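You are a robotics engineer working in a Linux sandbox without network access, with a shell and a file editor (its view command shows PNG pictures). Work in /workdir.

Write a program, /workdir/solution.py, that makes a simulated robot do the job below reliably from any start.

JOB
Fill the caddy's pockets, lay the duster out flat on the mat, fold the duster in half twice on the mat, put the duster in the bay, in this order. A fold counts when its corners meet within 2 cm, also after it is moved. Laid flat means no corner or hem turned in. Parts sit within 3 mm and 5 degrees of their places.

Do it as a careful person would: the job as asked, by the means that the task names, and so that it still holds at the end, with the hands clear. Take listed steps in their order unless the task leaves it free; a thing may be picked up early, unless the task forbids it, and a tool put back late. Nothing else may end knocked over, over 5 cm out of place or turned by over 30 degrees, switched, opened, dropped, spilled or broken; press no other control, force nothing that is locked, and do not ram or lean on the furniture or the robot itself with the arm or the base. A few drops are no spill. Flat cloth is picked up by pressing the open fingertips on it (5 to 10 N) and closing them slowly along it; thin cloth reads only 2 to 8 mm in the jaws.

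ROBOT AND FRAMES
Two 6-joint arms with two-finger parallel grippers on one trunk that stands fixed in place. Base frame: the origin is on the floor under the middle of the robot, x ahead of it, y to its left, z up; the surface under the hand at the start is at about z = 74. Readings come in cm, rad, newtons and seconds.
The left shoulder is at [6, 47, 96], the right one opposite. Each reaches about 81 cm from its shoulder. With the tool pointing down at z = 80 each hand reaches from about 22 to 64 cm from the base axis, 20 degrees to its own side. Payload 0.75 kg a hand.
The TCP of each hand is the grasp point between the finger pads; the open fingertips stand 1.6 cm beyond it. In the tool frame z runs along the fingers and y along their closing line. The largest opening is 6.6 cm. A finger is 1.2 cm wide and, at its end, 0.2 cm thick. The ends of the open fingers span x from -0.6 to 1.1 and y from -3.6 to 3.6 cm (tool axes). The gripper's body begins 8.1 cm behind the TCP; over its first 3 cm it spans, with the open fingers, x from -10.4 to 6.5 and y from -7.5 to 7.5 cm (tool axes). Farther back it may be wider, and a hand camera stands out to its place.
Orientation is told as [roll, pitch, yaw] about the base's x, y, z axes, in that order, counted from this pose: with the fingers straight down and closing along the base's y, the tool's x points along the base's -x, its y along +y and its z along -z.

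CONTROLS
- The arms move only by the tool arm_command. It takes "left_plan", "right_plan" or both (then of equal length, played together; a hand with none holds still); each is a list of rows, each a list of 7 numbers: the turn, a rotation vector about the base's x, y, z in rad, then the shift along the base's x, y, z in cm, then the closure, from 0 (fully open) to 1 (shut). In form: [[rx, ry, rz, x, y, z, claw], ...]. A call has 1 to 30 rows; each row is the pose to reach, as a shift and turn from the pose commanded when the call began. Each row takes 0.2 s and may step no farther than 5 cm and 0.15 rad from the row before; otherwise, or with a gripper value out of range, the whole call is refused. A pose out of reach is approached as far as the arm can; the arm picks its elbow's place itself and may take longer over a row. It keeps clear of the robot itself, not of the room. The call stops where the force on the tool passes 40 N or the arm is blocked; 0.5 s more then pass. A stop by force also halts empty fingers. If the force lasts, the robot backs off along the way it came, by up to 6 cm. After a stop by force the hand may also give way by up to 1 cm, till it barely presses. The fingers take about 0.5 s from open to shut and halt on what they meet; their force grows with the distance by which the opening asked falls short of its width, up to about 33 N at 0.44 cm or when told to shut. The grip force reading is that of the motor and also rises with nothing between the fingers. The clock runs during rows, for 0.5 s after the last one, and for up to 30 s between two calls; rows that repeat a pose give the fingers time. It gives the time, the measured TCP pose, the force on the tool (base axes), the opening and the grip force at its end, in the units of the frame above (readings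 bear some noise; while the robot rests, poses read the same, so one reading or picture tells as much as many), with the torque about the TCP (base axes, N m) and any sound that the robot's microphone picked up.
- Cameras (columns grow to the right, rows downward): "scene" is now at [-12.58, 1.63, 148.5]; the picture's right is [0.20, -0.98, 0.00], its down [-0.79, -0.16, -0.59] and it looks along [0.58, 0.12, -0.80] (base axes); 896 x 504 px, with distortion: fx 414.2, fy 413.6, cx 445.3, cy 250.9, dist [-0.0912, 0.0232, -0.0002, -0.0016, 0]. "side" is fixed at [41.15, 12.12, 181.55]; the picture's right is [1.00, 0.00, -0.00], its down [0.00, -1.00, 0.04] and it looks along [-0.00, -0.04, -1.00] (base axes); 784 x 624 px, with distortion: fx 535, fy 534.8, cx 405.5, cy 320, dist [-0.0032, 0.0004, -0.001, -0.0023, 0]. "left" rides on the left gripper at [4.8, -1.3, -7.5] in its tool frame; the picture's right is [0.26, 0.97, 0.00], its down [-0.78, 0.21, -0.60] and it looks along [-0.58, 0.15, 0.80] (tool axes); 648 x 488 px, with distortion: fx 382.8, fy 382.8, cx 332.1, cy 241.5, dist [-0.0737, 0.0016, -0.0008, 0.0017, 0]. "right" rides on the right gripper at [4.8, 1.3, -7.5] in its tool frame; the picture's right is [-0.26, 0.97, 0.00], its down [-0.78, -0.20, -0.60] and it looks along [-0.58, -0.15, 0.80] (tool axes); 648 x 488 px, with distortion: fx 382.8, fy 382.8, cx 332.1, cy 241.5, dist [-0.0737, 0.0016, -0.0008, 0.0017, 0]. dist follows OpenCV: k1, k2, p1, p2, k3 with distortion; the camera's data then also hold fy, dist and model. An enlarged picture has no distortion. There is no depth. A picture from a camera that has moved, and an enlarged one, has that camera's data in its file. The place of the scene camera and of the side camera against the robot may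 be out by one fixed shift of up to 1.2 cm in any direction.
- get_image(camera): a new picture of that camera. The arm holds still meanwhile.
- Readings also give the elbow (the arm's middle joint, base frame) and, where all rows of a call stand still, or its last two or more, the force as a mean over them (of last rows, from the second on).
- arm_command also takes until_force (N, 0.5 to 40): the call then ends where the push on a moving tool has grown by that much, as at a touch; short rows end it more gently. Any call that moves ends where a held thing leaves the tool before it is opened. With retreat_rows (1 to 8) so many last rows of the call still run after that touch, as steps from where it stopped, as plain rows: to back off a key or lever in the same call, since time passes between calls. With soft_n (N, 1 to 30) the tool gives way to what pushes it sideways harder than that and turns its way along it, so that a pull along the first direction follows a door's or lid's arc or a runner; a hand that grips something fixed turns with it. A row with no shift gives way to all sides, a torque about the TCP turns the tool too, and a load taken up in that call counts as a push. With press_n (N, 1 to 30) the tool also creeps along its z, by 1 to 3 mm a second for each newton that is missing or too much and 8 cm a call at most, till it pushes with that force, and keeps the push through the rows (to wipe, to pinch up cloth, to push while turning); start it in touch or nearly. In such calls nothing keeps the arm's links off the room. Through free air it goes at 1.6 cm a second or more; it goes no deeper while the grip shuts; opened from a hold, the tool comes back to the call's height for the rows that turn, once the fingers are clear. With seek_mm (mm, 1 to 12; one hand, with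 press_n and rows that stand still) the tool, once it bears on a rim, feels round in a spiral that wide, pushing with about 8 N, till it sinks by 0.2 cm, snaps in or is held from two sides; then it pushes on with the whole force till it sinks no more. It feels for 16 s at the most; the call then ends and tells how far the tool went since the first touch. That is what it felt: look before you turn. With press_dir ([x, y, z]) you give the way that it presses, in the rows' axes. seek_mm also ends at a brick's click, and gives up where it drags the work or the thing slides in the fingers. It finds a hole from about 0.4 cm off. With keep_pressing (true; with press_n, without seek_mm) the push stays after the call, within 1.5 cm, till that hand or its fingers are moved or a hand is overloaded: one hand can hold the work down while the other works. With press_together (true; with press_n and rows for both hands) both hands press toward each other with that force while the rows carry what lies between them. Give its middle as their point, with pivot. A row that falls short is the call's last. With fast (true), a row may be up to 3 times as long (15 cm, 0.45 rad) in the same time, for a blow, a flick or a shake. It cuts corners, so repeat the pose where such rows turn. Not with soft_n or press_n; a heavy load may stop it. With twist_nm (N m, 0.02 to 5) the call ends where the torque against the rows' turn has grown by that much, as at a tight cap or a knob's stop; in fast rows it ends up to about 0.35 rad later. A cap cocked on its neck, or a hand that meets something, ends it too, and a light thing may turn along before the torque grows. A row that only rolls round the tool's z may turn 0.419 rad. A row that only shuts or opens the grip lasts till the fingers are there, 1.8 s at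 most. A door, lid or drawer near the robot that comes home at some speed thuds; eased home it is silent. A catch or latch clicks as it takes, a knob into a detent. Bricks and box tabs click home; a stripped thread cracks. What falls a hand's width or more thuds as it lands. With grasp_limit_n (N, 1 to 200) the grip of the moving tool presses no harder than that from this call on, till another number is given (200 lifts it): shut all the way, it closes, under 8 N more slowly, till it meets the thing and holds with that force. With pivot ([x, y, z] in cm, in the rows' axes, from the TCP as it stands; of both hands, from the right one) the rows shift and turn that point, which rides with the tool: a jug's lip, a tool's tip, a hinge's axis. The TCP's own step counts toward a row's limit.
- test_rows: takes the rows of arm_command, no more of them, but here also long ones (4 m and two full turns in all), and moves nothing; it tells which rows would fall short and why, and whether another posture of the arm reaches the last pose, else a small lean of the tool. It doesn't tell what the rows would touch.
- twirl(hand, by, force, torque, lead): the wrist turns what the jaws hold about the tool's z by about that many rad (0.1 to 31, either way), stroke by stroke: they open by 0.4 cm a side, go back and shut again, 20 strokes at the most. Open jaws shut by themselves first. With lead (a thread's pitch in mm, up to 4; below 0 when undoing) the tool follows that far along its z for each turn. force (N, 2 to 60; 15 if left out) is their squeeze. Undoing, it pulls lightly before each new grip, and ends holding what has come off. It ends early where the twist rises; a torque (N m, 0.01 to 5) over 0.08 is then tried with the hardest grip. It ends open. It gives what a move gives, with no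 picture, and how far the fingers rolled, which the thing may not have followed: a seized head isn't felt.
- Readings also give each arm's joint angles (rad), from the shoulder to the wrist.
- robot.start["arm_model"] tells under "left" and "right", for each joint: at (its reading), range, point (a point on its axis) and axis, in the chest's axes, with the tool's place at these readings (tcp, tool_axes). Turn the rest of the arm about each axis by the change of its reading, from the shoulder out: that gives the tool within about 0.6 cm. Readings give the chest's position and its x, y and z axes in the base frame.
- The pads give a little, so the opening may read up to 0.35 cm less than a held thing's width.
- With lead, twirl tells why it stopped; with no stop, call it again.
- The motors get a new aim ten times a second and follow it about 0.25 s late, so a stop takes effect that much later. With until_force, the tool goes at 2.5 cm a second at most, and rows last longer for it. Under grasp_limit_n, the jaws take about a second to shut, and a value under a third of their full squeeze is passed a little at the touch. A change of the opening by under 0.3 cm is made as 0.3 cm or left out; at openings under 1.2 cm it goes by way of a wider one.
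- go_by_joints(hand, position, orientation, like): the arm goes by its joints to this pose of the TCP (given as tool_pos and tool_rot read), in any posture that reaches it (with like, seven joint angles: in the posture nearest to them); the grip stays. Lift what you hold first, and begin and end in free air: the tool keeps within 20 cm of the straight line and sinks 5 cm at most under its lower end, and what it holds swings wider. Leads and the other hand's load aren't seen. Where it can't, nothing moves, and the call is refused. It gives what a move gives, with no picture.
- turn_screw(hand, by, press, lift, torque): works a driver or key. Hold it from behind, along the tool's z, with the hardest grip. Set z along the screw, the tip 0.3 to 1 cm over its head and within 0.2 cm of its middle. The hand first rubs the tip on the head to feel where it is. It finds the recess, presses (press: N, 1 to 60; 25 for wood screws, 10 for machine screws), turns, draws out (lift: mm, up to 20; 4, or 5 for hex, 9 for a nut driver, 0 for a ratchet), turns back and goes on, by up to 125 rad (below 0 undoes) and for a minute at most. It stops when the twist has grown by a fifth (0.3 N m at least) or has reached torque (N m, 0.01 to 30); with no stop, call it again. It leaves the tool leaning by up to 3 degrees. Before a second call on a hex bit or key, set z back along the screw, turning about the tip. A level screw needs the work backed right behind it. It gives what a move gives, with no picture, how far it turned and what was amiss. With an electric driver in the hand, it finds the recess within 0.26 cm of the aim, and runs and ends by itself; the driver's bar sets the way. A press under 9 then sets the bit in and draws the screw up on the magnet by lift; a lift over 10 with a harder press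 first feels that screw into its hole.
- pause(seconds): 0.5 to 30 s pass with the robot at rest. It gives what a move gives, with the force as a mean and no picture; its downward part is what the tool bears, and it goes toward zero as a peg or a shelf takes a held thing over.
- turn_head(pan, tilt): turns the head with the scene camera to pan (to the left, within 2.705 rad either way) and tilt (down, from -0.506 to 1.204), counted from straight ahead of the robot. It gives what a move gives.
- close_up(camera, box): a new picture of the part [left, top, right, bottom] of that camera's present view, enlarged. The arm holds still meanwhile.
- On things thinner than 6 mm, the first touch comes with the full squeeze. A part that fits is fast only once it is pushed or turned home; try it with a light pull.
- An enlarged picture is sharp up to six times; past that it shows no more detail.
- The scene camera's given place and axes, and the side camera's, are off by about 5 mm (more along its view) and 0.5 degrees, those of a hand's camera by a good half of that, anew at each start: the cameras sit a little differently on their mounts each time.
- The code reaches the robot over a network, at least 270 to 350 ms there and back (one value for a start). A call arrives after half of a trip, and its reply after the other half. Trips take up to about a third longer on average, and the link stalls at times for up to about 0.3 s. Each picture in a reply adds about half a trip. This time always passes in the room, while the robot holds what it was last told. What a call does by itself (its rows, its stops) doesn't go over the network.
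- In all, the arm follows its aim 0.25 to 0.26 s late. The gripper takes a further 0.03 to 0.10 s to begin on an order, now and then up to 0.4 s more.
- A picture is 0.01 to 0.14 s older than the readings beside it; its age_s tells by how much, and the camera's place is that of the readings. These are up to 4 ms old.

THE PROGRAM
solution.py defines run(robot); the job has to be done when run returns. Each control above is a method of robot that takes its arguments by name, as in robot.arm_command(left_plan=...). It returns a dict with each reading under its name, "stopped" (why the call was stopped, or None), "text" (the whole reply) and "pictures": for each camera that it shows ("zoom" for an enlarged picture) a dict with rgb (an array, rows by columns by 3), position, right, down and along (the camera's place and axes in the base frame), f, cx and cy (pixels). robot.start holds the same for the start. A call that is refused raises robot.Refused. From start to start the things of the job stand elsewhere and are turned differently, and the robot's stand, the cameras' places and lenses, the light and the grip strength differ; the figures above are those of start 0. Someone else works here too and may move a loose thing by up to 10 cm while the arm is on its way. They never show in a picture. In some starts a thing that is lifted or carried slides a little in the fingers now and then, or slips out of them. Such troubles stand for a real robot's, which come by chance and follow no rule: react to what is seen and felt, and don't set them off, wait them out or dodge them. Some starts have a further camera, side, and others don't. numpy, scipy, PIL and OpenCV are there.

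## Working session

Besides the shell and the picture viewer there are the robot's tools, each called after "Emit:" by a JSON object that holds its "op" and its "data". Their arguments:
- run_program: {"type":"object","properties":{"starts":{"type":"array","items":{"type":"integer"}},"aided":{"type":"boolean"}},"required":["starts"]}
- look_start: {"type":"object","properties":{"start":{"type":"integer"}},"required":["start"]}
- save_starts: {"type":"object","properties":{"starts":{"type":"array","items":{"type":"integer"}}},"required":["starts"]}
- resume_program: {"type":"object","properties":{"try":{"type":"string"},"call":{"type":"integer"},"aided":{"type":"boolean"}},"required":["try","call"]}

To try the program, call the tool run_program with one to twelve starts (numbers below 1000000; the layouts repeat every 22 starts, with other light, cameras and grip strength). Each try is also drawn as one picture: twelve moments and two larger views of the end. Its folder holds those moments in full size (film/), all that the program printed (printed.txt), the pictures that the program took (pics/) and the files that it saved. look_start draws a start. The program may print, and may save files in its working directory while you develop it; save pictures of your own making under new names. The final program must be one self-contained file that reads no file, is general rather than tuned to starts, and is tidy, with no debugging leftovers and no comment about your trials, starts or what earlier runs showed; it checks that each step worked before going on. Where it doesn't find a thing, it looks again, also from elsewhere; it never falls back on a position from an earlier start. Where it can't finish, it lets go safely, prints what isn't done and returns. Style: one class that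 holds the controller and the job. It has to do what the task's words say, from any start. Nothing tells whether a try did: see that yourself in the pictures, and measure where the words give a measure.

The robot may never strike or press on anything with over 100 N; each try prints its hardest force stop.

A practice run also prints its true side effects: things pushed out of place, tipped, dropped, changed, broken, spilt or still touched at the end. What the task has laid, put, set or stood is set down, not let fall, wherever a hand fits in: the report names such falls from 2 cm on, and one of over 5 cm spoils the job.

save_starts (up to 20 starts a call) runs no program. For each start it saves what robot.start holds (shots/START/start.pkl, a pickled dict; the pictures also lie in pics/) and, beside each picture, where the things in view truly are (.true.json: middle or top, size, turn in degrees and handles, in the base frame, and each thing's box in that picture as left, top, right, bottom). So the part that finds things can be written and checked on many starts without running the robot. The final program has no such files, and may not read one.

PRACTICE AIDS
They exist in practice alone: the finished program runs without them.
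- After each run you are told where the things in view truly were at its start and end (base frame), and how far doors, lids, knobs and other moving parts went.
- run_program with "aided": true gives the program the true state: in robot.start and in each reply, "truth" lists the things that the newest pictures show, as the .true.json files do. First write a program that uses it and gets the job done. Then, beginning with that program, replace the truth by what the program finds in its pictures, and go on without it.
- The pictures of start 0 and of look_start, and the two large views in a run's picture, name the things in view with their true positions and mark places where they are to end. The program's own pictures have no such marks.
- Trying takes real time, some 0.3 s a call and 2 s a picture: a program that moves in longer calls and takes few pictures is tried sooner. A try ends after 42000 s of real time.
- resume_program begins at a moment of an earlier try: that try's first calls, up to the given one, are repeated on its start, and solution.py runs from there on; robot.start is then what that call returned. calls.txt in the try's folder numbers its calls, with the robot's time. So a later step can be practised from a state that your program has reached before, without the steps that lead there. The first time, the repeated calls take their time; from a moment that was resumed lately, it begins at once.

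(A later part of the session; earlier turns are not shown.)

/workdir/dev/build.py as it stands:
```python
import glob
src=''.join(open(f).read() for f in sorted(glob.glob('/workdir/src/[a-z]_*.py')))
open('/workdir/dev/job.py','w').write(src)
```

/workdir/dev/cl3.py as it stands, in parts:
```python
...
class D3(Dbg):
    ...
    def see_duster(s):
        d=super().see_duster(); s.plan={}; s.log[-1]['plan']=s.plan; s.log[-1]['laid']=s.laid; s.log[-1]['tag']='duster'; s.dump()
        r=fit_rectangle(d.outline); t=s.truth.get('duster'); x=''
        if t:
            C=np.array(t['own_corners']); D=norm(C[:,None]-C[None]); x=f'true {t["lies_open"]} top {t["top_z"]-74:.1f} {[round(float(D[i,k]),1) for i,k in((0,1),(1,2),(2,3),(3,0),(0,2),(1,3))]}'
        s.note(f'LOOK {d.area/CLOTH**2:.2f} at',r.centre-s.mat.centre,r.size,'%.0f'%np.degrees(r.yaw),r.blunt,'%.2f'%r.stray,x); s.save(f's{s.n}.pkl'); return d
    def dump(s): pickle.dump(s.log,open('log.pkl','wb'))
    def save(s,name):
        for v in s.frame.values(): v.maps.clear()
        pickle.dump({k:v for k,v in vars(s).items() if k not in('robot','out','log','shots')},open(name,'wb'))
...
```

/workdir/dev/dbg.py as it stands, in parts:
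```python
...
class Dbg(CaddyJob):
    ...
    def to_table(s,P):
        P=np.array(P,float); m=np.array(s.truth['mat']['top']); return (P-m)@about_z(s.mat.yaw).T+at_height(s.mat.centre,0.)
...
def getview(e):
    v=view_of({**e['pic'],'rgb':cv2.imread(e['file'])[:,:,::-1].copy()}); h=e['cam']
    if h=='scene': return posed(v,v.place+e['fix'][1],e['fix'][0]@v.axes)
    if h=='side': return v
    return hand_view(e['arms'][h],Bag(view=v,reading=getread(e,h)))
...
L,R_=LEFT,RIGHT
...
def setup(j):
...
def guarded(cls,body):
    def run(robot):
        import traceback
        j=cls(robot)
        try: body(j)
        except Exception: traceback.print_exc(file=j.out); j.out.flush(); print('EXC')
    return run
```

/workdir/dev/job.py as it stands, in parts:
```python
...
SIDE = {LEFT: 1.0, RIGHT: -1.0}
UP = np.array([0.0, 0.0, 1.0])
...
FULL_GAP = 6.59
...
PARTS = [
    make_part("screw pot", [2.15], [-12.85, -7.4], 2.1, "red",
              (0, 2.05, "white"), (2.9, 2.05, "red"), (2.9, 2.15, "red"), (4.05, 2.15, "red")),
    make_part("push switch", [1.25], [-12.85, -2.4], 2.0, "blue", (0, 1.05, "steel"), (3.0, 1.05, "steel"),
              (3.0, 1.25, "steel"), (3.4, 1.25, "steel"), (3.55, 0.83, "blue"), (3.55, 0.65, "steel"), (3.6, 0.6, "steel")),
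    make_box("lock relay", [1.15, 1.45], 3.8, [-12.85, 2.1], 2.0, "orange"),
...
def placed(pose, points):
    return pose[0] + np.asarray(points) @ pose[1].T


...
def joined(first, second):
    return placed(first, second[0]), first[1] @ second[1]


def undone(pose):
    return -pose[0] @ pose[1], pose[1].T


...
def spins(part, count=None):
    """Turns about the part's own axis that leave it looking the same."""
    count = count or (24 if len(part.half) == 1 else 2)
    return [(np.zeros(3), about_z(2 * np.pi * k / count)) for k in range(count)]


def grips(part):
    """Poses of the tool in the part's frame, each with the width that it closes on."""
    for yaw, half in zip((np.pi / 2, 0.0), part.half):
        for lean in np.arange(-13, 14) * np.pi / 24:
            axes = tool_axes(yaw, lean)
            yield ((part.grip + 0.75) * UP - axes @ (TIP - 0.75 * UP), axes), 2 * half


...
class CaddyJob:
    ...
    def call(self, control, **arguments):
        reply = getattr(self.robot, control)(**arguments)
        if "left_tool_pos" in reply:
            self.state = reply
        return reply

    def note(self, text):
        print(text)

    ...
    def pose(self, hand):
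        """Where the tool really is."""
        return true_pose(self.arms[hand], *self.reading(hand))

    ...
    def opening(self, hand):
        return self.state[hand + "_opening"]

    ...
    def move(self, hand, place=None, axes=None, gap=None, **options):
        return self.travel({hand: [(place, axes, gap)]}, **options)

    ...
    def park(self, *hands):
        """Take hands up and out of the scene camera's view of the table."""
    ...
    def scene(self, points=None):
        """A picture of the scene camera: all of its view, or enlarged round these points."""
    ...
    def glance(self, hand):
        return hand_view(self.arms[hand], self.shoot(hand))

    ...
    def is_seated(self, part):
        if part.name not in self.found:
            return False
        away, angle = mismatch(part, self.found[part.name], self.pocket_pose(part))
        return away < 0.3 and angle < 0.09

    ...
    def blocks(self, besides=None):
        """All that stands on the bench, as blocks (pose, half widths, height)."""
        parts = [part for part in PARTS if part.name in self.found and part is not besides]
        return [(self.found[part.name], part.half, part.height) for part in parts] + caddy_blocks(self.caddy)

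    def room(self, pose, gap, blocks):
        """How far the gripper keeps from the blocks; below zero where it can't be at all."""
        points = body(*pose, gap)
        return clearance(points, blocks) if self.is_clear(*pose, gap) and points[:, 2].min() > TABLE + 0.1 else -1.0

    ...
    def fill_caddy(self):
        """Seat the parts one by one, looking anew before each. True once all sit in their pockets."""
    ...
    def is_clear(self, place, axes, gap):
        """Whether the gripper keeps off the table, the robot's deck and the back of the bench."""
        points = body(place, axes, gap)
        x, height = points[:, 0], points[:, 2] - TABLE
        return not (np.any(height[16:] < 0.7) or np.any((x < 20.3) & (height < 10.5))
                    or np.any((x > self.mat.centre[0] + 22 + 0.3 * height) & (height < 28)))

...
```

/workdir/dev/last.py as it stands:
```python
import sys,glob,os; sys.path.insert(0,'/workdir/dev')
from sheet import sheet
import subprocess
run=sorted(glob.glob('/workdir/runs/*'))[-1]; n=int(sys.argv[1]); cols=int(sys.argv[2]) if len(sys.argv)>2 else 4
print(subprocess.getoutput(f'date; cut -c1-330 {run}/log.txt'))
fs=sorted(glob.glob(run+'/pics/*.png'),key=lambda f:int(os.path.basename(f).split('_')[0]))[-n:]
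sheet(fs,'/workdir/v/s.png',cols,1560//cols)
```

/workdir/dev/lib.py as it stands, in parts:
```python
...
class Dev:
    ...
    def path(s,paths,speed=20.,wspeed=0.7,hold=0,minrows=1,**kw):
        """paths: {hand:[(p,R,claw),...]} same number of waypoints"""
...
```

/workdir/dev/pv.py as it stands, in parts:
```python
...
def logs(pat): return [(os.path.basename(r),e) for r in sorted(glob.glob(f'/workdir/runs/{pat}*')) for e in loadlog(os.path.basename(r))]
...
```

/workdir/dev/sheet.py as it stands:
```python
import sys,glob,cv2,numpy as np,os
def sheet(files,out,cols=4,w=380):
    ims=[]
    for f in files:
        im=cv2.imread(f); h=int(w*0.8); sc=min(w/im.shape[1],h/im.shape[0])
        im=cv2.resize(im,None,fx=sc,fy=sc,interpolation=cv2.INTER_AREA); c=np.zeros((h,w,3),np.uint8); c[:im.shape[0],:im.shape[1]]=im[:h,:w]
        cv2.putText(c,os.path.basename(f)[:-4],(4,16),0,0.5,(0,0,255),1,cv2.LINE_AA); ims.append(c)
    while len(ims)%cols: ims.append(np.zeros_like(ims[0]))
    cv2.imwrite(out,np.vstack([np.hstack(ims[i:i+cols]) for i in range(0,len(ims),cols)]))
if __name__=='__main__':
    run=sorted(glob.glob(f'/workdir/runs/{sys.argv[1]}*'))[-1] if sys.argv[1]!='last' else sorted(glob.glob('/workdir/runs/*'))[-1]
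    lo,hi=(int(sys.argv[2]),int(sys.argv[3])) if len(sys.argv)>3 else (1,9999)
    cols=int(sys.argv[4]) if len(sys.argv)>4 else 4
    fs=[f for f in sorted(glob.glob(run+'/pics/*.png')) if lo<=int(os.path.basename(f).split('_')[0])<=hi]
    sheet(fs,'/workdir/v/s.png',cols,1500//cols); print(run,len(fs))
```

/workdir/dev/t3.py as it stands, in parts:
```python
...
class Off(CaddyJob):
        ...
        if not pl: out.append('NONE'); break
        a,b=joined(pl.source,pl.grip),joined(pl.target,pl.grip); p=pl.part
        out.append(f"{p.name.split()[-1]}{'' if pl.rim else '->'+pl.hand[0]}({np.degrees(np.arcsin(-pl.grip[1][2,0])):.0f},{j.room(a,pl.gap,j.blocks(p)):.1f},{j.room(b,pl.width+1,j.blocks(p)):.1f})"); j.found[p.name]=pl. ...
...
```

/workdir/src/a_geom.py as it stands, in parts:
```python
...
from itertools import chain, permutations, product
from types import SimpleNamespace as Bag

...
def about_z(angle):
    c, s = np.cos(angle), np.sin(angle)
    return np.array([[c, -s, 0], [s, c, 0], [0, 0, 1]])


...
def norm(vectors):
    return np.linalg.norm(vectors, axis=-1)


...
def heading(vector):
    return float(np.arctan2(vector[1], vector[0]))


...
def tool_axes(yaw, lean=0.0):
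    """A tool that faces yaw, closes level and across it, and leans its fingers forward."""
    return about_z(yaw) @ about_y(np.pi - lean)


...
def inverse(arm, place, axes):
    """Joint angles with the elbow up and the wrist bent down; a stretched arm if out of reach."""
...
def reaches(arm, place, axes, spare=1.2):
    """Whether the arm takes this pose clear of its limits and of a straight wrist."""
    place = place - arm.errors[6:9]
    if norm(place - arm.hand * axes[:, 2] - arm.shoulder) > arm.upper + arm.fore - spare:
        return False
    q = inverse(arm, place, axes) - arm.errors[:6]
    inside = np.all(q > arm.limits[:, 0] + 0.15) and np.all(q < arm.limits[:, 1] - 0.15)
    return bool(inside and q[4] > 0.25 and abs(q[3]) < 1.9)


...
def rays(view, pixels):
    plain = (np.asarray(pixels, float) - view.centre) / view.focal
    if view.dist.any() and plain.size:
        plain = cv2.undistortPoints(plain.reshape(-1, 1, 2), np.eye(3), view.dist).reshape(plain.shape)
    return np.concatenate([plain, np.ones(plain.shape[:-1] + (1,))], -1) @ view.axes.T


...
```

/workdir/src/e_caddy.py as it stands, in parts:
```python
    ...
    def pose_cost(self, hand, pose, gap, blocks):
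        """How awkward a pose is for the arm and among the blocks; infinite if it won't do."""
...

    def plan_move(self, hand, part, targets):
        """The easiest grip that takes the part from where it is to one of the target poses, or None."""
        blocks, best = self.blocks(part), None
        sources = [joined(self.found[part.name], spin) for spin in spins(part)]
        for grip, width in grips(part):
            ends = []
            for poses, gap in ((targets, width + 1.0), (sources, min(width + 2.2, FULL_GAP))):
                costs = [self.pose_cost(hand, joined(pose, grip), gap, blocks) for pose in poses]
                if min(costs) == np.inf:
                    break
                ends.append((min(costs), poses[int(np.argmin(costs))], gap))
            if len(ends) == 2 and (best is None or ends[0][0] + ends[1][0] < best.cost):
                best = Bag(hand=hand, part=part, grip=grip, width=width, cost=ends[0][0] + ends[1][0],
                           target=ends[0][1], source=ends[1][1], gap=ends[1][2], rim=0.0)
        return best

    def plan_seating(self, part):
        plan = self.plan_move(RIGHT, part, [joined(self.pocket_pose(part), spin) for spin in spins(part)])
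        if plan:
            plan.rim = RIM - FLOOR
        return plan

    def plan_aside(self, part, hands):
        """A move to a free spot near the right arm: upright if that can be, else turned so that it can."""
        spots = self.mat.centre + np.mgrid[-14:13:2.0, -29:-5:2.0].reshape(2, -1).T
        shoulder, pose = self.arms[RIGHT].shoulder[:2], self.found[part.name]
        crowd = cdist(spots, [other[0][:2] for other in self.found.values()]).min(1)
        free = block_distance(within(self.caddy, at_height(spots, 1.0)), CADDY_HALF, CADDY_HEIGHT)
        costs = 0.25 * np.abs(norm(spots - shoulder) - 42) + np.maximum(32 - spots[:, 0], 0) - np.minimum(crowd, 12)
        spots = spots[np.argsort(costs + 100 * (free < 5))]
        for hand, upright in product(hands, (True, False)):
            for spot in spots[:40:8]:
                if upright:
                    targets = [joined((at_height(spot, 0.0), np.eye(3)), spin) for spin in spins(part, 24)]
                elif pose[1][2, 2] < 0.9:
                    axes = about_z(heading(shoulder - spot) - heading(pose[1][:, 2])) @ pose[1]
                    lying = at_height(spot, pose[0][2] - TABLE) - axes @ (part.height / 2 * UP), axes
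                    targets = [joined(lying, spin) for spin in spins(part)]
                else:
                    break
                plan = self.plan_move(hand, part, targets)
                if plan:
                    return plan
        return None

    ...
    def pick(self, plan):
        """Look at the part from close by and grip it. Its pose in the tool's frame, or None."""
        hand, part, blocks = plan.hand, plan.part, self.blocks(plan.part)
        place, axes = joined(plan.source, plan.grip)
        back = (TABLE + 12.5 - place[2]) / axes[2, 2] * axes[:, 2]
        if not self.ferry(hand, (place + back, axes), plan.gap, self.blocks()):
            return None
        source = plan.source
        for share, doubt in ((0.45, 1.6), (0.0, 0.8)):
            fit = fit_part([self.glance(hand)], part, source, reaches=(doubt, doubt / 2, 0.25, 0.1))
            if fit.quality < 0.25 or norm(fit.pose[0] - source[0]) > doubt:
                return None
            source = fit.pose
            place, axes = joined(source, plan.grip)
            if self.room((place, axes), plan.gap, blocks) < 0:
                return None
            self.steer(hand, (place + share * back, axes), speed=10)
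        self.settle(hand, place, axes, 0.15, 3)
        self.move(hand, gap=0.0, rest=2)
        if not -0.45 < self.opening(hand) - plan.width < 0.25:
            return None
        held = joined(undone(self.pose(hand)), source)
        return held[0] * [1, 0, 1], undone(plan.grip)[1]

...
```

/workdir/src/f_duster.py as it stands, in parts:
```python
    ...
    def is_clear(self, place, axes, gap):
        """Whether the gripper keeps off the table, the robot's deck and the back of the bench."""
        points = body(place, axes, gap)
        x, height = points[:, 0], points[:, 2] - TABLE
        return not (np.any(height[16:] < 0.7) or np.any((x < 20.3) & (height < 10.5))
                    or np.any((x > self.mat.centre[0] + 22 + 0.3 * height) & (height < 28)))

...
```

```bash
cd /workdir; cat > dev/t4.py <<'E'
from t3 import *
for n,name in ((0,'push switch'),(4,'line tester'),(17,'lock relay'),(16,'fuse case')):
    j=Off(n); p=[p for p in PARTS if p.name==name][0]; pose=j.found[name]; print(n,name,pose[0],np.degrees(heading(pose[1][:,0])),j.mat.centre,{k:np.round(v[0][:2]).tolist() for k,v in j.found.items()})
    for h in SIDE:
        d=pose[0]-j.arms[h].shoulder; print(' ',h,norm(d[:2]),np.degrees(heading(d)))
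        for g,w in grips(p):
            T=[joined(joined(pose,s),g) for s in spins(p)]; r=[t for t in T if reaches(j.arms[h],*t,1.5)]; c=[t for t in r if j.is_clear(*t,w+2.2)]; b=[t for t in c if j.room(t,w+2.2,j.blocks(p))>.15]
            if r and abs(g[1][2,0])<.85: print('    w',w,'lean %.0f'%np.degrees(np.arcsin(-g[1][2,0])),len(r),len(c),len(b))
E
cd dev; python3 t4.py; cd ..; cat > solution.py <<'E'
import sys; sys.path.insert(0,'/workdir/dev')
from cl3 import *
def body(j):
    setup(j); h=R_
    for y in (-45,-25):
      for yaw,gap in ((np.pi/2,4.2),(np.pi/2,6.5),(0,4.2),(np.pi,4.2)):
        j.move(h,np.array([32,y,95.]),tool_axes(yaw),gap)
        for z in (78,):
            p0,R0=j.aim[h]; rows=[[0,0,0,*(np.array([x,y,z])-p0).tolist(),1-gap/FULL_GAP] for x in np.arange(31,18,-.5)]
            t=j.call('test_rows',right_plan=rows)['text']; j.note(y,yaw,gap,z,t[:420])
    j.move(h,np.array([30,-40,98.]),tool_axes(np.pi,-.2),6.5,rest=2); j.tag='deck'; j.glance(h)
    j.move(h,np.array([28,-25,92.]),tool_axes(np.pi,-.2),6.5,rest=2); j.glance(h)
    j.park(h); j.scene()
run=guarded(D3,body)
E
```

```text
0 push switch [61.8 -1.7 74. ] -138.00000000000003 [49.6 19. ] {'screw pot': [48.0, -8.0], 'push switch': [62.0, -2.0], 'lock relay': [33.0, -2.0], 'fuse case': [50.0, -2.0], 'torch': [65.0, -10.0], 'line tester': [56.0, -7.0], 'lens cleaner': [36.0, -11.0]}
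  left 74.0620564121737 -41.12406563026123
  right 71.85894655503934 39.06949268179104
4 line tester [ 69.9 -15.8  74. ] -28.0 [49.6 14. ] {'screw pot': [48.0, -13.0], 'push switch': [50.0, -6.0], 'lock relay': [37.0, -7.0], 'fuse case': [57.0, -16.0], 'torch': [30.0, -10.0], 'line tester': [70.0, -16.0], 'lens cleaner': [60.0, -9.0]}
  left 89.57966398686703 -44.502496262185545
  right 71.10552861768204 26.035317256747213
17 lock relay [ 63. -13.  74.] 167.99999999999997 [49.6 14. ] {'screw pot': [42.0, -13.0], 'push switch': [57.0, -10.0], 'lock relay': [63.0, -13.0], 'fuse case': [32.0, -11.0], 'torch': [55.0, -17.0], 'line tester': [69.0, -14.0], 'lens cleaner': [50.0, -8.0]}
  left 82.77246160408666 -46.45876370277549
  right 66.38735120487938 30.80686328876624
16 fuse case [ 22.1 -28.8  74. ] -28.0 [39.6 -6. ] {'screw pot': [42.0, -27.0], 'push switch': [48.0, -28.0], 'lock relay': [42.0, -36.0], 'fuse case': [22.0, -29.0], 'torch': [55.0, -33.0], 'line tester': [25.0, -36.0], 'lens cleaner': [30.0, -28.0]}
  left 77.49659669946803 -78.02452504727056
  right 24.278436934860533 48.52324708108218
    w 3.2 lean -52 1 0 0
    w 3.2 lean -45 1 0 0
    w 3.2 lean -38 1 0 0
    w 3.2 lean -30 1 0 0
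    w 3.2 lean -22 1 0 0
    w 3.2 lean -15 1 0 0
    w 3.2 lean -7 2 0 0
    w 3.2 lean 0 2 0 0
    w 3.2 lean 7 1 0 0
    w 4.6 lean -52 2 0 0
    w 4.6 lean -45 2 0 0
    w 4.6 lean -38 2 0 0
    w 4.6 lean -30 2 0 0
    w 4.6 lean -22 2 0 0
    w 4.6 lean -15 2 0 0
    w 4.6 lean -7 2 0 0
    w 4.6 lean 0 2 0 0
    w 4.6 lean 7 2 0 0
    w 4.6 lean 15 2 0 0
    w 4.6 lean 23 2 0 0
    w 4.6 lean 30 2 0 0
    w 4.6 lean 38 2 0 0
    w 4.6 lean 45 2 0 0
    w 4.6 lean 53 1 0 0
```

Emit:
{"op": "run_program", "data": {"starts": [0]}}

```text
start 0: the program ran to its end; ended at 49 s after 24 calls; force stops 0; side effects: none; picture: runs/025_start0/film.png
truly, at the start (base frame, cm): lens cleaner bottle middle [36.2, -11.3, 78.8], turned 108.0 degrees; pocket line tester middle [55.9, -7.0, 77.4], turned 114.0 degrees; pocket torch middle [64.8, -9.5, 77.8], turned 106.0 degrees; fuse case middle [49.5, -1.9, 75.8], turned -173.0 degrees; spare lock relay middle [32.9, -1.9, 75.9], turned -49.0 degrees; spare push switch middle [61.8, -1.7, 75.8], turned -48.0 degrees; small screw pot middle [48.3, -7.9, 76.0], turned -175.0 degrees; duster middle [52.2, 37.5, 75.8], its own corners [[54.3, 45.8, 74.1], [52.8, 37.3, 74.1], [42.3, 27.7, 74.1], [60.6, 35.2, 74.1]], 27% lying open; mat top [49.6, 19.0, 74.0], turned -90.0 degrees; bay top [55.6, -27.5, 74.4], turned -90.0 degrees; service caddy middle [48.8, -27.5, 75.2], turned -90.0 degrees
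truly, at the end (base frame, cm): lens cleaner bottle middle [36.2, -11.3, 78.8], turned 108.0 degrees; pocket line tester middle [55.9, -7.0, 77.4], turned 114.0 degrees; pocket torch middle [64.8, -9.5, 77.8], turned 106.0 degrees; fuse case middle [49.5, -1.9, 75.8], turned -173.0 degrees; spare lock relay middle [32.9, -1.9, 75.9], turned -49.0 degrees; spare push switch middle [61.8, -1.7, 75.8], turned -48.0 degrees; small screw pot middle [48.3, -7.9, 76.0], turned -175.0 degrees; duster middle [52.2, 37.5, 75.8], its own corners [[54.3, 45.8, 74.1], [52.8, 37.3, 74.1], [42.3, 27.7, 74.1], [60.6, 35.2, 74.1]], 27% lying open; mat top [49.6, 19.0, 74.0], turned -90.0 degrees; bay top [55.6, -27.5, 74.4], turned -90.0 degrees; service caddy middle [48.8, -27.5, 75.2], turned -90.0 degrees
```

```bash
cd /workdir; python3 dev/last.py 3 3 | cut -c1-500
```

```text
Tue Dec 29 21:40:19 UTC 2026
[4|p0|t8|r19] -45 1.5707963267948966 4.2 78 right hand would fall short: row 15, 16, 17, 18, 19, 20, 21, 22, 23, 24, 25, 26 (row 15: the arm would meet the robot's body; short by 0.4 cm and 0.0 rad; no clear posture reaches the last pose from here)
[6|p0|t10|r23] -45 1.5707963267948966 6.5 78 right hand would fall short: row 15, 16, 17, 18, 19, 20, 21, 22, 23, 24, 25, 26 (row 15: the arm would meet the robot's body; short by 0.4 cm and 0.0 rad; no clear posture reaches the last pose from here)
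[8|p0|t14|r32] -45 0 4.2 78 right hand would fall short: row 17, 18, 19, 20, 21, 22, 23, 24, 25, 26 (row 17: the arm would meet the robot's body; short by 0.5 cm and 0.0 rad; no clear posture reaches the last pose from here)
[10|p0|t20|r48] -45 3.141592653589793 4.2 78 right hand would fall short: row 11, 12, 13, 14, 15, 16, 17, 18, 19, 20, 21, 22, 23, 24, 25, 26 (row 11: the arm would meet the robot's body; short by 0.7 cm and 0.0 rad; no clear posture reaches the last pose from here)
[12|p0|t24|r56] -25 1.5707963267948966 4.2 78 right hand would fall short: row 19, 20, 21, 22, 23, 24, 25, 26 (row 19: the arm would meet the robot's body; short by 0.4 cm and 0.0 rad; no clear posture reaches the last pose from here)
[14|p0|t26|r61] -25 1.5707963267948966 6.5 78 right hand would fall short: row 17, 18, 19, 20, 21, 22, 23, 24, 25, 26 (row 17: the arm would meet the robot's body; short by 0.6 cm and 0.0 rad; no clear posture reaches the last pose from here)
[16|p0|t30|r69] -25 0 4.2 78 right hand would fall short: row 23, 24, 25, 26 (row 23: the arm would meet the robot's body; short by 0.6 cm and 0.0 rad; no clear posture reaches the last pose from here)
[18|p0|t36|r85] -25 3.141592653589793 4.2 78 right hand would fall short: row 23, 24, 25, 26 (row 23: the arm would meet the robot's body; short by 0.4 cm and 0.0 rad; no clear posture reaches the last pose from here)
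```

View /workdir/v/s.png

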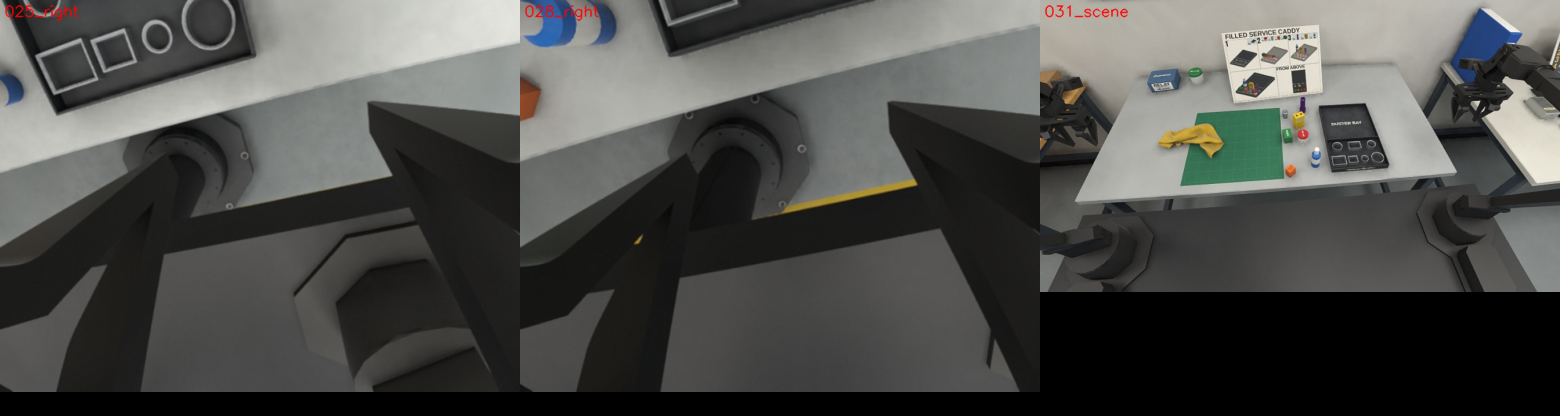

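```bash
cd /workdir; cat > dev/t5.py <<'E'
from pv import *
E=[e for r,e in logs('025')]; V=[getview(e) for e in E]; k=648/520
# top edge of the front face, and its lower edge, as picked in the sheet
for name,px in (('top',[[(170,252),(420,205)],[(690-520,278),(935-520,230)],[(1200-1040,201),(1400-1040,190)]]),):
    A=[]
    for v,p,s in zip(V,px,(k,k,896/520)):
        for q in p:
            d=rays(v,np.array(q)*s); A.append((v.place,d)); print([np.round((v.place+d*(z-v.place[2])/d[2])[0],1) for z in (78,80,82,84)])
E
cd dev; python3 t5.py; python3 - <<'E'
from t3 import *
j=Off(0); p=PARTS[1]; pose=j.found[p.name]; a=j.arms[R_]
for g,w in grips(p):
    T=[joined(joined(pose,s),g) for s in spins(p)]
    t=min(T,key=lambda t:norm(t[0]-a.hand*t[1][:,2]-a.shoulder)); print(round(np.degrees(np.arcsin(-g[1][2,0]))),round(norm(t[0]-a.hand*t[1][:,2]-a.shoulder),1),inverse(a,*t),j.is_clear(*t,4.7))
print(a.limits.T)
E
```

```text
[np.float64(14.9), np.float64(16.2), np.float64(17.5), np.float64(18.8)]
[np.float64(14.3), np.float64(15.7), np.float64(17.0), np.float64(18.4)]
[np.float64(14.2), np.float64(15.7), np.float64(17.2), np.float64(18.8)]
[np.float64(14.0), np.float64(15.5), np.float64(17.1), np.float64(18.6)]
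[np.float64(24.1), np.float64(23.1), np.float64(22.1), np.float64(21.1)]
[np.float64(21.2), np.float64(20.3), np.float64(19.3), np.float64(18.4)]
-83 55.9 [0.66 1.39 0.99 3.05 0.94 0.06] False
-90 54.6 [0.66 1.3  1.09 3.04 0.82 0.07] False
-82 53.9 [0.66 1.22 1.15 3.03 0.67 0.08] False
-75 53.6 [0.66 1.16 1.17 3.   0.5  0.11] False
-67 53.7 [0.66 1.12 1.16 2.93 0.31 0.17] False
-60 54.4 [0.66 1.09 1.11 2.62 0.12 0.49] False
-52 55.6 [0.67 1.09 1.02 0.42 0.13 2.68] False
-45 57.1 [0.67 1.12 0.88 0.13 0.36 2.98] False
-38 59.0 [0.67 1.2  0.65 0.06 0.64 3.04] True
-30 61.2 [0.67 1.39 0.21 0.04 1.02 3.07] True
-22 63.6 [0.68 1.37 0.21 0.02 1.17 3.08] True
-15 66.2 [0.68 1.36 0.21 0.01 1.32 3.08] True
-7 68.9 [0.68 1.35 0.21 0.01 1.45 3.09] True
0 71.6 [ 0.68  1.35  0.21 -0.    1.59  3.09] True
7 69.5 [ 0.68  1.35  0.21  0.01  1.46 -0.05] True
15 66.8 [ 0.68  1.35  0.21  0.01  1.32 -0.06] True
23 64.2 [ 0.68  1.37  0.21  0.02  1.18 -0.06] True
30 61.7 [ 0.67  1.39  0.21  0.03  1.03 -0.07] True
38 59.5 [ 0.67  1.23  0.58  0.06  0.68 -0.1 ] True
45 57.5 [ 0.67  1.13  0.84  0.12  0.39 -0.16] True
53 55.9 [ 0.67  1.09  0.99  0.36  0.15 -0.39] True
60 54.6 [ 0.66  1.09  1.09  2.53  0.1  -2.56] False
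68 53.9 [ 0.66  1.11  1.15  2.92  0.3  -2.96] False
75 53.6 [ 0.66  1.15  1.17  3.    0.49 -3.03] False
82 53.8 [ 0.66  1.21  1.15  3.03  0.66 -3.06] False
90 54.4 [ 0.66  1.28  1.11  3.04  0.82 -3.07] False
82 55.6 [ 0.66  1.37  1.02  3.05  0.95 -3.08] False
[[-3.05 -1.82  0.03 -3.05 -1.83 -3.05]
 [ 3.05  1.22  3.11  3.05  2.2   3.05]]
```

```bash
cd /workdir; python3 - <<'E'
s=open('src/a_geom.py').read()
s=s.replace("arm.limits[:, 0] + 0.15) and np.all(q < arm.limits[:, 1] - 0.15)","arm.limits[:, 0] + 0.12) and np.all(q < arm.limits[:, 1] - [0.12, 0.06, 0.12, 0.12, 0.12, 0.12])")
open('src/a_geom.py','w').write(s)
s=open('src/f_duster.py').read()
s=s.replace('''        return not (np.any(height[16:] < 0.7) or np.any((x < 20.3) & (height < 10.5))
''','''        base = min(norm(points[:, :2] - arm.shoulder[:2]).min() for arm in self.arms.values())
        return not (np.any(height[16:] < 0.7) or np.any((x < 18.3) & (height < 9.5)) or base < 11.8
''')
open('src/f_duster.py','w').write(s)
s=open('src/e_caddy.py').read()
old=s[s.index('    def plan_move'):s.index('    def plan_seating')]
new='''    def plan_move(self, hand, part, targets, skews=(0.0,)):
        """The easiest grip that takes the part from where it is to one of the target poses, or None.

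        With skews the fingers may also close askew on a box, and turn it into line.
        """
        blocks, source, best = self.blocks(part), self.found[part.name], None
        for grip, width in grips(part):
            gap = min(width + 2.2, FULL_GAP)
            put, target = min(((self.pose_cost(hand, joined(target, grip), width + 1.0, blocks), target)
                               for target in targets), key=itemgetter(0))
            if put == np.inf:
                continue
            for spin, skew in product(spins(part), skews):
                take = joined((spin[0], about_z(skew) @ spin[1]), grip)
                cost = put + 2 * abs(skew) + self.pose_cost(hand, joined(source, take), gap, blocks)
                if cost < (best.cost if best else np.inf):
                    best = Bag(hand=hand, part=part, take=take, grip=grip, width=width, gap=gap, target=target,
                               cost=cost, rim=0.0)
        return best

'''
s=s.replace(old,new)
s=s.replace("plan = self.plan_move(hand, part, targets)","plan = self.plan_move(hand, part, targets, (0, -0.2, 0.2, -0.4, 0.4, -0.6, 0.6) if len(part.half) > 1 else (0,))")
s=s.replace('''        place, axes = joined(plan.source, plan.grip)
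''','''        source = self.found[part.name]
        place, axes = joined(source, plan.take)
''').replace("        source = plan.source\n","").replace("joined(source, plan.grip)","joined(source, plan.take)")
open('src/e_caddy.py','w').write(s)
s=open('src/a_geom.py').read()
s=s.replace("from types","from operator import itemgetter\nfrom types"); open('src/a_geom.py','w').write(s)
E
python3 dev/build.py; cd dev; sed -i 's/joined(pl.source,pl.grip)/joined(j.found[pl.part.name],pl.take)/' t3.py; python3 t3.py
```

```text
0 7 pot(0,1.5,0.6) relay(0,2.1,0.4) case(-15,3.1,0.3) tester->r(-15,4.0,4.0) switch->r(45,1.6,1.0) switch(0,4.0,0.6) torch(-38,2.8,2.2) tester(0,4.0,2.5) cleaner(0,4.0,2.6) 5s
1 7 pot(0,1.8,0.6) switch(-22,0.8,0.4) relay(0,1.6,0.4) case(0,1.6,0.4) torch(-7,4.0,2.4) tester(0,2.2,2.5) cleaner(-38,2.3,2.4) 2s
2 7 pot(-30,0.4,0.4) switch(0,1.7,0.6) relay(0,1.3,0.2) case(0,0.4,0.4) torch(-38,1.9,2.2) tester(7,3.3,2.4) cleaner(0,4.0,2.6) 2s
3 7 pot(0,1.6,0.6) relay(0,1.7,0.4) case(15,1.1,0.3) torch->r(-7,3.1,4.0) switch(-30,1.9,0.4) torch(0,4.0,2.3) tester(0,3.1,2.5) cleaner(-22,4.0,2.4) 4s
4 7 pot(0,3.1,0.6) switch(-7,2.9,0.5) relay(0,1.2,0.4) case(7,2.3,0.3) torch(0,4.0,2.3) cleaner(-22,4.0,2.4) tester->r(-45,2.1,4.0) tester(0,4.0,2.5) 3s
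5 7 pot(0,3.1,0.6) switch(53,1.1,0.4) relay(-7,0.5,0.2) case(0,2.5,0.4) torch(-38,0.6,2.2) tester(-30,4.0,0.9) cleaner(0,4.0,2.6) 2s
6 7 pot(0,1.8,0.6) switch(-7,1.2,0.5) relay(0,1.7,0.2) case(0,3.4,0.4) torch(0,4.0,2.3) cleaner(0,4.0,2.6) tester(-38,4.0,1.0) 3s
7 7 pot(0,2.6,0.6) switch(-15,1.3,0.5) relay(0,1.1,0.4) case->r(0,2.1,4.0) case(0,3.2,0.4) torch(0,3.7,2.3) tester(0,4.0,2.5) cleaner(23,4.0,2.0) 3s
8 7 pot(0,1.4,0.6) switch(0,3.0,0.6) relay(0,1.3,0.4) case(38,0.8,0.2) torch(0,3.5,2.3) tester(-30,1.6,0.9) cleaner(0,4.0,2.6) 2s
9 7 pot(0,1.8,0.6) switch(0,1.8,0.6) relay(0,1.7,0.4) case(0,1.7,0.4) torch(0,3.8,2.3) tester(0,4.0,2.5) cleaner(0,3.0,2.6) 2s
10 7 pot(0,1.7,0.6) switch(0,1.7,0.6) relay(0,1.1,0.4) case(0,3.6,0.4) torch(0,4.0,2.3) tester(0,4.0,2.5) cleaner(0,4.0,2.6) 2s
11 7 pot(0,4.0,0.6) switch(0,1.5,0.6) relay(0,3.4,0.4) case(23,1.3,0.3) torch(0,3.3,2.3) tester(0,4.0,2.5) cleaner(0,4.0,2.6) 3s
12 7 pot(0,1.7,0.6) switch(0,2.1,0.6) relay(-7,1.5,0.3) case(30,0.8,0.2) torch(-7,4.0,2.4) tester(0,4.0,2.5) cleaner(0,4.0,2.6) 3s
13 7 pot(0,2.2,0.6) switch(0,2.1,0.6) relay(0,1.7,0.4) case(0,0.8,0.4) torch(0,2.7,2.3) tester(0,2.2,0.8) cleaner(0,4.0,2.6) 2s
14 7 pot(0,2.6,0.6) switch(0,1.8,0.6) relay(0,4.0,0.4) case(-22,0.8,0.3) torch(0,4.0,2.3) tester(0,4.0,2.5) cleaner(0,4.0,2.6) 2s
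15 7 pot(0,1.6,0.6) switch(0,3.4,0.6) relay(0,4.0,0.4) case(0,4.0,0.4) torch(0,3.0,2.3) tester(-7,2.3,0.7) cleaner(0,4.0,2.6) 3s
16 7 pot(0,2.3,0.6) switch(0,2.4,0.6) relay(0,3.4,0.4) case->r(-7,0.7,4.0) case(0,4.0,0.4) torch(0,4.0,2.3) tester(0,4.0,2.5) cleaner(0,4.0,2.6) 3s
17 7 pot(0,2.4,0.6) switch(-30,0.6,0.4) case(0,4.0,0.4) relay->r(-22,0.8,1.9) relay(0,4.0,0.4) torch(0,2.9,2.3) cleaner(0,4.0,2.6) tester->r(53,3.9,4.0) tester(0,4.0,2.5) 4s
18 7 pot(0,1.6,0.6) switch(0,1.9,0.6) relay(0,3.0,0.2) case(0,4.0,0.4) torch(0,4.0,2.3) tester(0,2.1,2.5) cleaner(-7,3.6,2.5) 3s
19 7 pot(0,2.0,0.6) switch(0,1.1,0.6) relay(0,1.2,0.4) case(0,3.7,0.4) torch(0,2.7,2.3) tester(0,4.0,2.5) cleaner(0,4.0,2.6) 2s
20 7 pot(0,1.8,0.6) switch(0,1.7,0.6) relay(0,4.0,0.4) case(0,2.0,0.4) torch(0,2.3,2.3) tester(0,4.0,2.5) cleaner(0,4.0,2.6) 2s
21 7 pot(0,3.0,0.6) switch(0,2.0,0.6) relay(0,1.4,0.4) case(0,4.0,0.4) torch(0,4.0,2.3) tester(0,3.0,2.5) cleaner(-15,4.0,2.4) 2s
```

```bash
cd /workdir; cat > dev/pa.py <<'E'
from cl3 import *
TN=dict(zip([p.name for p in PARTS],['small screw pot','spare push switch','spare lock relay','fuse case','pocket torch','pocket line tester','lens cleaner bottle']))
class P3(D3):
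    def tr(s,p):
        t=s.truth.get(TN[p.name]); return t and f"true {s.to_table(t['centre'])[:2]} foot {t['foot_top_z'][0]-74:.1f} yaw {t['yaw']} tilt {t['tilt']}"
    def survey(s):
        s.tag='survey'; ok=super().survey(); s.log[-1]['found']=dict(s.found); s.log[-1]['caddy']=s.caddy; s.dump(); s.save(f's{s.n}.pkl')
        s.note('SURVEY',''.join('S' if s.is_seated(p) else '-' if p.name not in s.found else 'u' if s.found[p.name][1][2,2]>.9 else 'F' for p in PARTS),s.caddy and s.caddy[0][:2])
        for p in PARTS:
            t=s.truth.get(TN[p.name])
            if t and (p.name not in s.found or t['tilt']>3 or norm(placed(s.found[p.name],p.height/2*UP)-s.to_table(t['centre']))>.3): s.note('   !!',p.name,s.found.get(p.name,[0])[0],s.tr(p))
        return ok
    def move_part(s,pl):
        s.note('MOVE',pl.part.name,pl.hand,'seat' if pl.rim else 'aside',f'cost {pl.cost:.1f} lean {np.degrees(np.arcsin(-pl.grip[1][2,0])):.0f} w {pl.width}',s.found[pl.part.name][0][:2],pl.target[0][:2]); s.tag='pick '+pl.part.name; super().move_part(pl)
    def pick(s,pl):
        h=super().pick(pl); s.note('  picked',h and h[0]-undone(pl.grip)[0],s.opening(pl.hand),s.tr(pl.part)); s.tag='put '+pl.part.name; return h
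    def check_hold(s,pl,v,held):
        h=super().check_hold(pl,v,held); s.log[-1].update(held=held,held2=h,caddy=s.caddy,hand=pl.hand); s.dump(); return h
    def put(s,pl,h):
        ok=super().put(pl,h); s.note('  put',ok,s.opening(pl.hand)); return ok
    def scene(s,*a):
        return super().scene(*a)
E
cat > solution.py <<'E'
import sys; sys.path.insert(0,'/workdir/dev')
from pa import *
def body(j):
    setup(j); j.note('DONE',j.fill_caddy())
run=guarded(P3,body)
E
```

```text
(no output)
```

Emit:
{"op": "run_program", "data": {"starts": [0,3,9,10,16,7], "aided": true}}

```text
start 0: the program ran to its end; ended at 584 s after 299 calls; force stops 0; side effects: none; picture: runs/026_start0/film.png
truly, at the start (base frame, cm): lens cleaner bottle middle [36.2, -11.3, 78.8], turned 108.0 degrees; pocket line tester middle [55.9, -7.0, 77.4], turned 114.0 degrees; pocket torch middle [64.8, -9.5, 77.8], turned 106.0 degrees; fuse case middle [49.5, -1.9, 75.8], turned -173.0 degrees; spare lock relay middle [32.9, -1.9, 75.9], turned -49.0 degrees; spare push switch middle [61.8, -1.7, 75.8], turned -48.0 degrees; small screw pot middle [48.3, -7.9, 76.0], turned -175.0 degrees; duster middle [52.2, 37.5, 75.8], its own corners [[54.3, 45.8, 74.1], [52.8, 37.3, 74.1], [42.3, 27.7, 74.1], [60.6, 35.2, 74.1]], 27% lying open; mat top [49.6, 19.0, 74.0], turned -90.0 degrees; bay top [55.6, -27.5, 74.4], turned -90.0 degrees; service caddy middle [48.8, -27.5, 75.2], turned -90.0 degrees
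truly, at the end (base frame, cm): lens cleaner bottle middle [43.2, -20.5, 79.2], turned 49.0 degrees; pocket line tester middle [43.2, -27.2, 77.8], turned -90.0 degrees; pocket torch middle [72.0, -13.3, 75.3], turned -76.0 degrees; fuse case middle [36.5, -19.9, 76.2], turned -90.0 degrees; spare lock relay middle [36.5, -25.1, 76.3], turned -90.0 degrees; spare push switch middle [36.5, -29.6, 76.2], turned 55.0 degrees; small screw pot middle [36.5, -34.6, 76.4], turned -161.0 degrees; duster middle [52.2, 37.5, 75.8], its own corners [[54.3, 45.8, 74.1], [52.8, 37.3, 74.1], [42.3, 27.7, 74.1], [60.6, 35.2, 74.1]], 27% lying open; mat top [49.6, 19.0, 74.0], turned -90.0 degrees; bay top [56.2, -27.3, 74.4], turned -90.0 degrees; service caddy middle [49.3, -27.3, 75.2], turned -90.0 degrees

start 3: the program ran to its end; ended at 707 s after 353 calls; force stops 0; side effects: sk tester on the floor; picture: runs/026_start3/film.png
truly, at the start (base frame, cm): lens cleaner bottle middle [57.7, -6.5, 78.8], turned 148.0 degrees; pocket line tester middle [34.4, -17.9, 77.4], turned 72.0 degrees; pocket torch middle [58.2, -14.6, 77.8], turned 102.0 degrees; fuse case middle [32.9, -11.2, 75.8], turned -15.0 degrees; spare lock relay middle [40.9, -9.8, 75.9], turned -101.0 degrees; spare push switch middle [65.4, -13.9, 75.8], turned -63.0 degrees; small screw pot middle [45.6, -17.2, 76.0], turned 21.0 degrees; duster middle [52.7, 37.3, 76.1], its own corners [[55.0, 45.1, 74.1], [53.0, 38.5, 74.1], [44.2, 28.7, 74.1], [57.8, 33.1, 76.4]], 24% lying open; mat top [49.6, 14.0, 74.0], turned -90.0 degrees; bay top [55.6, -32.5, 74.4], turned -90.0 degrees
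truly, at the end (base frame, cm): lens cleaner bottle middle [36.8, 3.3, 75.6], turned 164.0 degrees; pocket line tester middle [-55.0, -49.6, 1.3], turned -98.0 degrees; pocket torch middle [60.8, -15.2, 75.3], turned 86.0 degrees; fuse case middle [35.4, -49.6, 75.8], turned 128.0 degrees; spare lock relay middle [39.1, -52.9, 75.9], turned -50.0 degrees; spare push switch middle [64.6, -6.4, 75.8], turned -76.0 degrees; small screw pot middle [53.5, -66.7, 76.4], turned 77.0 degrees; duster middle [52.7, 37.3, 76.1], its own corners [[55.0, 45.1, 74.1], [53.0, 38.5, 74.1], [44.2, 28.7, 74.1], [57.8, 33.1, 76.4]], 24% lying open; mat top [49.6, 14.0, 74.0], turned -90.0 degrees; bay top [59.9, -46.7, 74.4], turned -38.0 degrees; service caddy middle [55.7, -52.1, 75.2], turned -38.0 degrees

start 9: the program ran to its end; ended at 623 s after 315 calls; force stops 0; side effects: none; picture: runs/026_start9/film.png
truly, at the start (base frame, cm): lens cleaner bottle middle [56.5, -36.7, 78.8], turned 165.0 degrees; pocket line tester middle [27.2, -33.4, 77.4], turned 69.0 degrees; pocket torch middle [35.5, -31.1, 77.8], turned 45.0 degrees; fuse case middle [42.3, -34.2, 75.8], turned 6.0 degrees; spare lock relay middle [41.6, -25.8, 75.9], turned 62.0 degrees; spare push switch middle [48.1, -28.5, 75.8], turned -164.0 degrees; small screw pot middle [50.2, -36.2, 76.0], turned -158.0 degrees; duster middle [39.4, 13.9, 75.5], its own corners [[44.1, 20.2, 74.1], [40.2, 14.9, 74.1], [29.0, 5.1, 74.1], [29.5, 14.5, 74.1]], 28% lying open; mat top [39.6, -6.0, 74.0], turned -90.0 degrees; bay top [45.6, -52.5, 74.4], turned -90.0 degrees; service caddy middle [38.8, -52.5, 75.2], turned -90.0 degrees; leaflet middle [74.3, -35.7, 87.3], turned -87.0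 degrees
truly, at the end (base frame, cm): lens cleaner bottle middle [35.5, -16.8, 78.8], turned 24.0 degrees; pocket line tester middle [47.5, -34.9, 77.4], turned 90.0 degrees; pocket torch middle [35.3, -31.4, 77.8], turned 45.0 degrees; fuse case middle [25.9, -45.1, 76.2], turned -90.0 degrees; spare lock relay middle [25.9, -50.4, 76.3], turned 89.0 degrees; spare push switch middle [25.3, -54.2, 76.9], turned 17.0 degrees; small screw pot middle [25.7, -59.9, 76.4], turned 113.0 degrees; duster middle [39.4, 13.9, 75.5], its own corners [[44.1, 20.2, 74.1], [40.2, 14.9, 74.1], [29.0, 5.1, 74.1], [29.5, 14.5, 74.1]], 28% lying open; mat top [39.6, -6.0, 74.0], turned -90.0 degrees; bay top [45.5, -52.6, 74.4], turned -90.0 degrees; service caddy middle [38.6, -52.6, 75.2], turned -90.0 degrees

start 10: the program ran to its end; ended at 465 s after 226 calls; force stops 0; side effects: none; picture: runs/026_start10/film.png
truly, at the start (base frame, cm): lens cleaner bottle middle [61.5, -38.7, 78.8], turned 29.0 degrees; pocket line tester middle [45.7, -34.6, 77.4], turned -109.0 degrees; pocket torch middle [37.1, -32.2, 77.8], turned -14.0 degrees; fuse case middle [31.1, -37.2, 75.8], turned 63.0 degrees; spare lock relay middle [45.7, -40.9, 75.9], turned -56.0 degrees; spare push switch middle [55.4, -42.5, 75.8], turned -163.0 degrees; small screw pot middle [39.2, -42.2, 76.0], turned -98.0 degrees; duster middle [38.5, 9.7, 75.9], its own corners [[43.8, 17.6, 74.1], [40.8, 9.6, 74.1], [26.8, 6.2, 74.1], [40.3, 2.4, 75.1]], 24% lying open; mat top [44.6, -11.0, 74.0], turned -90.0 degrees; bay top [50.6, -57.5, 74.4], turned -90.0 degrees; service caddy middle [43.8, -57.5, 75.2], turned -90.0 degrees
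truly, at the end (base frame, cm): lens cleaner bottle middle [61.5, -38.7, 78.8], turned 29.0 degrees; pocket line tester middle [45.7, -34.6, 77.4], turned -109.0 degrees; pocket torch middle [37.1, -32.5, 77.8], turned -15.0 degrees; fuse case middle [31.3, -50.2, 76.2], turned -90.0 degrees; spare lock relay middle [31.2, -55.4, 76.3], turned 90.0 degrees; spare push switch middle [31.0, -59.2, 76.9], turned 125.0 degrees; small screw pot middle [31.3, -64.9, 76.4], turned -49.0 degrees; duster middle [38.5, 9.7, 75.9], its own corners [[43.8, 17.6, 74.1], [40.8, 9.6, 74.1], [26.8, 6.2, 74.1], [40.3, 2.4, 75.1]], 24% lying open; mat top [44.6, -11.0, 74.0], turned -90.0 degrees; bay top [50.9, -57.5, 74.4], turned -90.0 degrees; service caddy middle [44.1, -57.5, 75.2], turned -90.0 degrees

start 16: the program ran to its end; ended at 427 s after 169 calls; force stops 0; side effects: none; picture: runs/026_start16/film.png
truly, at the start (base frame, cm): lens cleaner bottle middle [29.9, -28.0, 78.8], turned -121.0 degrees; pocket line tester middle [24.9, -36.0, 77.4], turned 55.0 degrees; pocket torch middle [54.7, -33.1, 77.8], turned -50.0 degrees; fuse case middle [22.1, -28.8, 75.8], turned 62.0 degrees; spare lock relay middle [42.2, -36.0, 75.9], turned -58.0 degrees; spare push switch middle [48.0, -27.8, 75.8], turned 69.0 degrees; small screw pot middle [41.6, -26.9, 76.1], turned -113.0 degrees; duster middle [43.1, 17.9, 75.9], its own corners [[47.3, 25.4, 74.1], [42.8, 18.2, 74.1], [32.7, 9.8, 74.1], [48.9, 13.4, 74.1]], 24% lying open; mat top [39.6, -6.0, 74.0], turned -90.0 degrees; bay top [45.6, -52.5, 74.4], turned -90.0 degrees; service caddy middle [38.8, -52.5, 75.2], turned -90.0 degrees
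truly, at the end (base frame, cm): lens cleaner bottle middle [29.9, -28.0, 78.8], turned -121.0 degrees; pocket line tester middle [24.9, -36.0, 77.4], turned 55.0 degrees; pocket torch middle [54.7, -33.1, 77.8], turned -50.0 degrees; fuse case middle [22.1, -28.8, 75.8], turned 62.0 degrees; spare lock relay middle [26.0, -50.4, 76.3], turned -89.0 degrees; spare push switch middle [48.0, -27.8, 75.8], turned 69.0 degrees; small screw pot middle [26.0, -59.9, 76.4], turned 95.0 degrees; duster middle [43.1, 17.9, 75.9], its own corners [[47.3, 25.4, 74.1], [42.8, 18.2, 74.1], [32.7, 9.8, 74.1], [48.9, 13.4, 74.1]], 24% lying open; mat top [39.6, -6.0, 74.0], turned -90.0 degrees; bay top [45.7, -52.5, 74.4], turned -90.0 degrees; service caddy middle [38.8, -52.5, 75.2], turned -90.0 degrees

start 7: the program ran to its end; ended at 692 s after 371 calls; force stops 0; side effects: none; picture: runs/026_start7/film.png
truly, at the start (base frame, cm): lens cleaner bottle middle [59.5, -10.6, 78.8], turned -138.0 degrees; pocket line tester middle [46.4, -14.8, 77.4], turned -9.0 degrees; pocket torch middle [38.8, -22.0, 77.8], turned -135.0 degrees; fuse case middle [52.8, -12.8, 75.8], turned 86.0 degrees; spare lock relay middle [37.9, -13.3, 75.9], turned 66.0 degrees; spare push switch middle [64.7, -23.0, 75.8], turned -119.0 degrees; small screw pot middle [51.3, -21.6, 76.1], turned -89.0 degrees; duster middle [53.2, 27.9, 76.1], its own corners [[57.1, 35.8, 74.1], [55.0, 26.6, 74.1], [46.3, 16.5, 74.1], [56.5, 23.4, 74.1]], 22% lying open; mat top [49.6, 9.0, 74.0], turned -90.0 degrees; bay top [55.6, -37.5, 74.4], turned -90.0 degrees
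truly, at the end (base frame, cm): lens cleaner bottle middle [35.7, -8.1, 78.8], turned 128.0 degrees; pocket line tester middle [48.1, -11.4, 77.4], turned 88.0 degrees; pocket torch middle [38.8, -22.0, 77.8], turned -135.0 degrees; fuse case middle [36.0, -30.1, 76.2], turned -90.0 degrees; spare lock relay middle [36.1, -35.3, 76.3], turned 90.0 degrees; spare push switch middle [69.7, -15.9, 75.8], turned -120.0 degrees; small screw pot middle [36.1, -44.8, 76.4], turned -149.0 degrees; duster middle [53.2, 27.9, 76.1], its own corners [[57.1, 35.8, 74.1], [55.0, 26.6, 74.1], [46.3, 16.5, 74.1], [56.5, 23.4, 74.1]], 22% lying open; mat top [49.6, 9.0, 74.0], turned -90.0 degrees; bay top [55.7, -37.5, 74.4], turned -90.0 degrees; service caddy middle [48.8, -37.5, 75.2], turned -90.0 degrees
```

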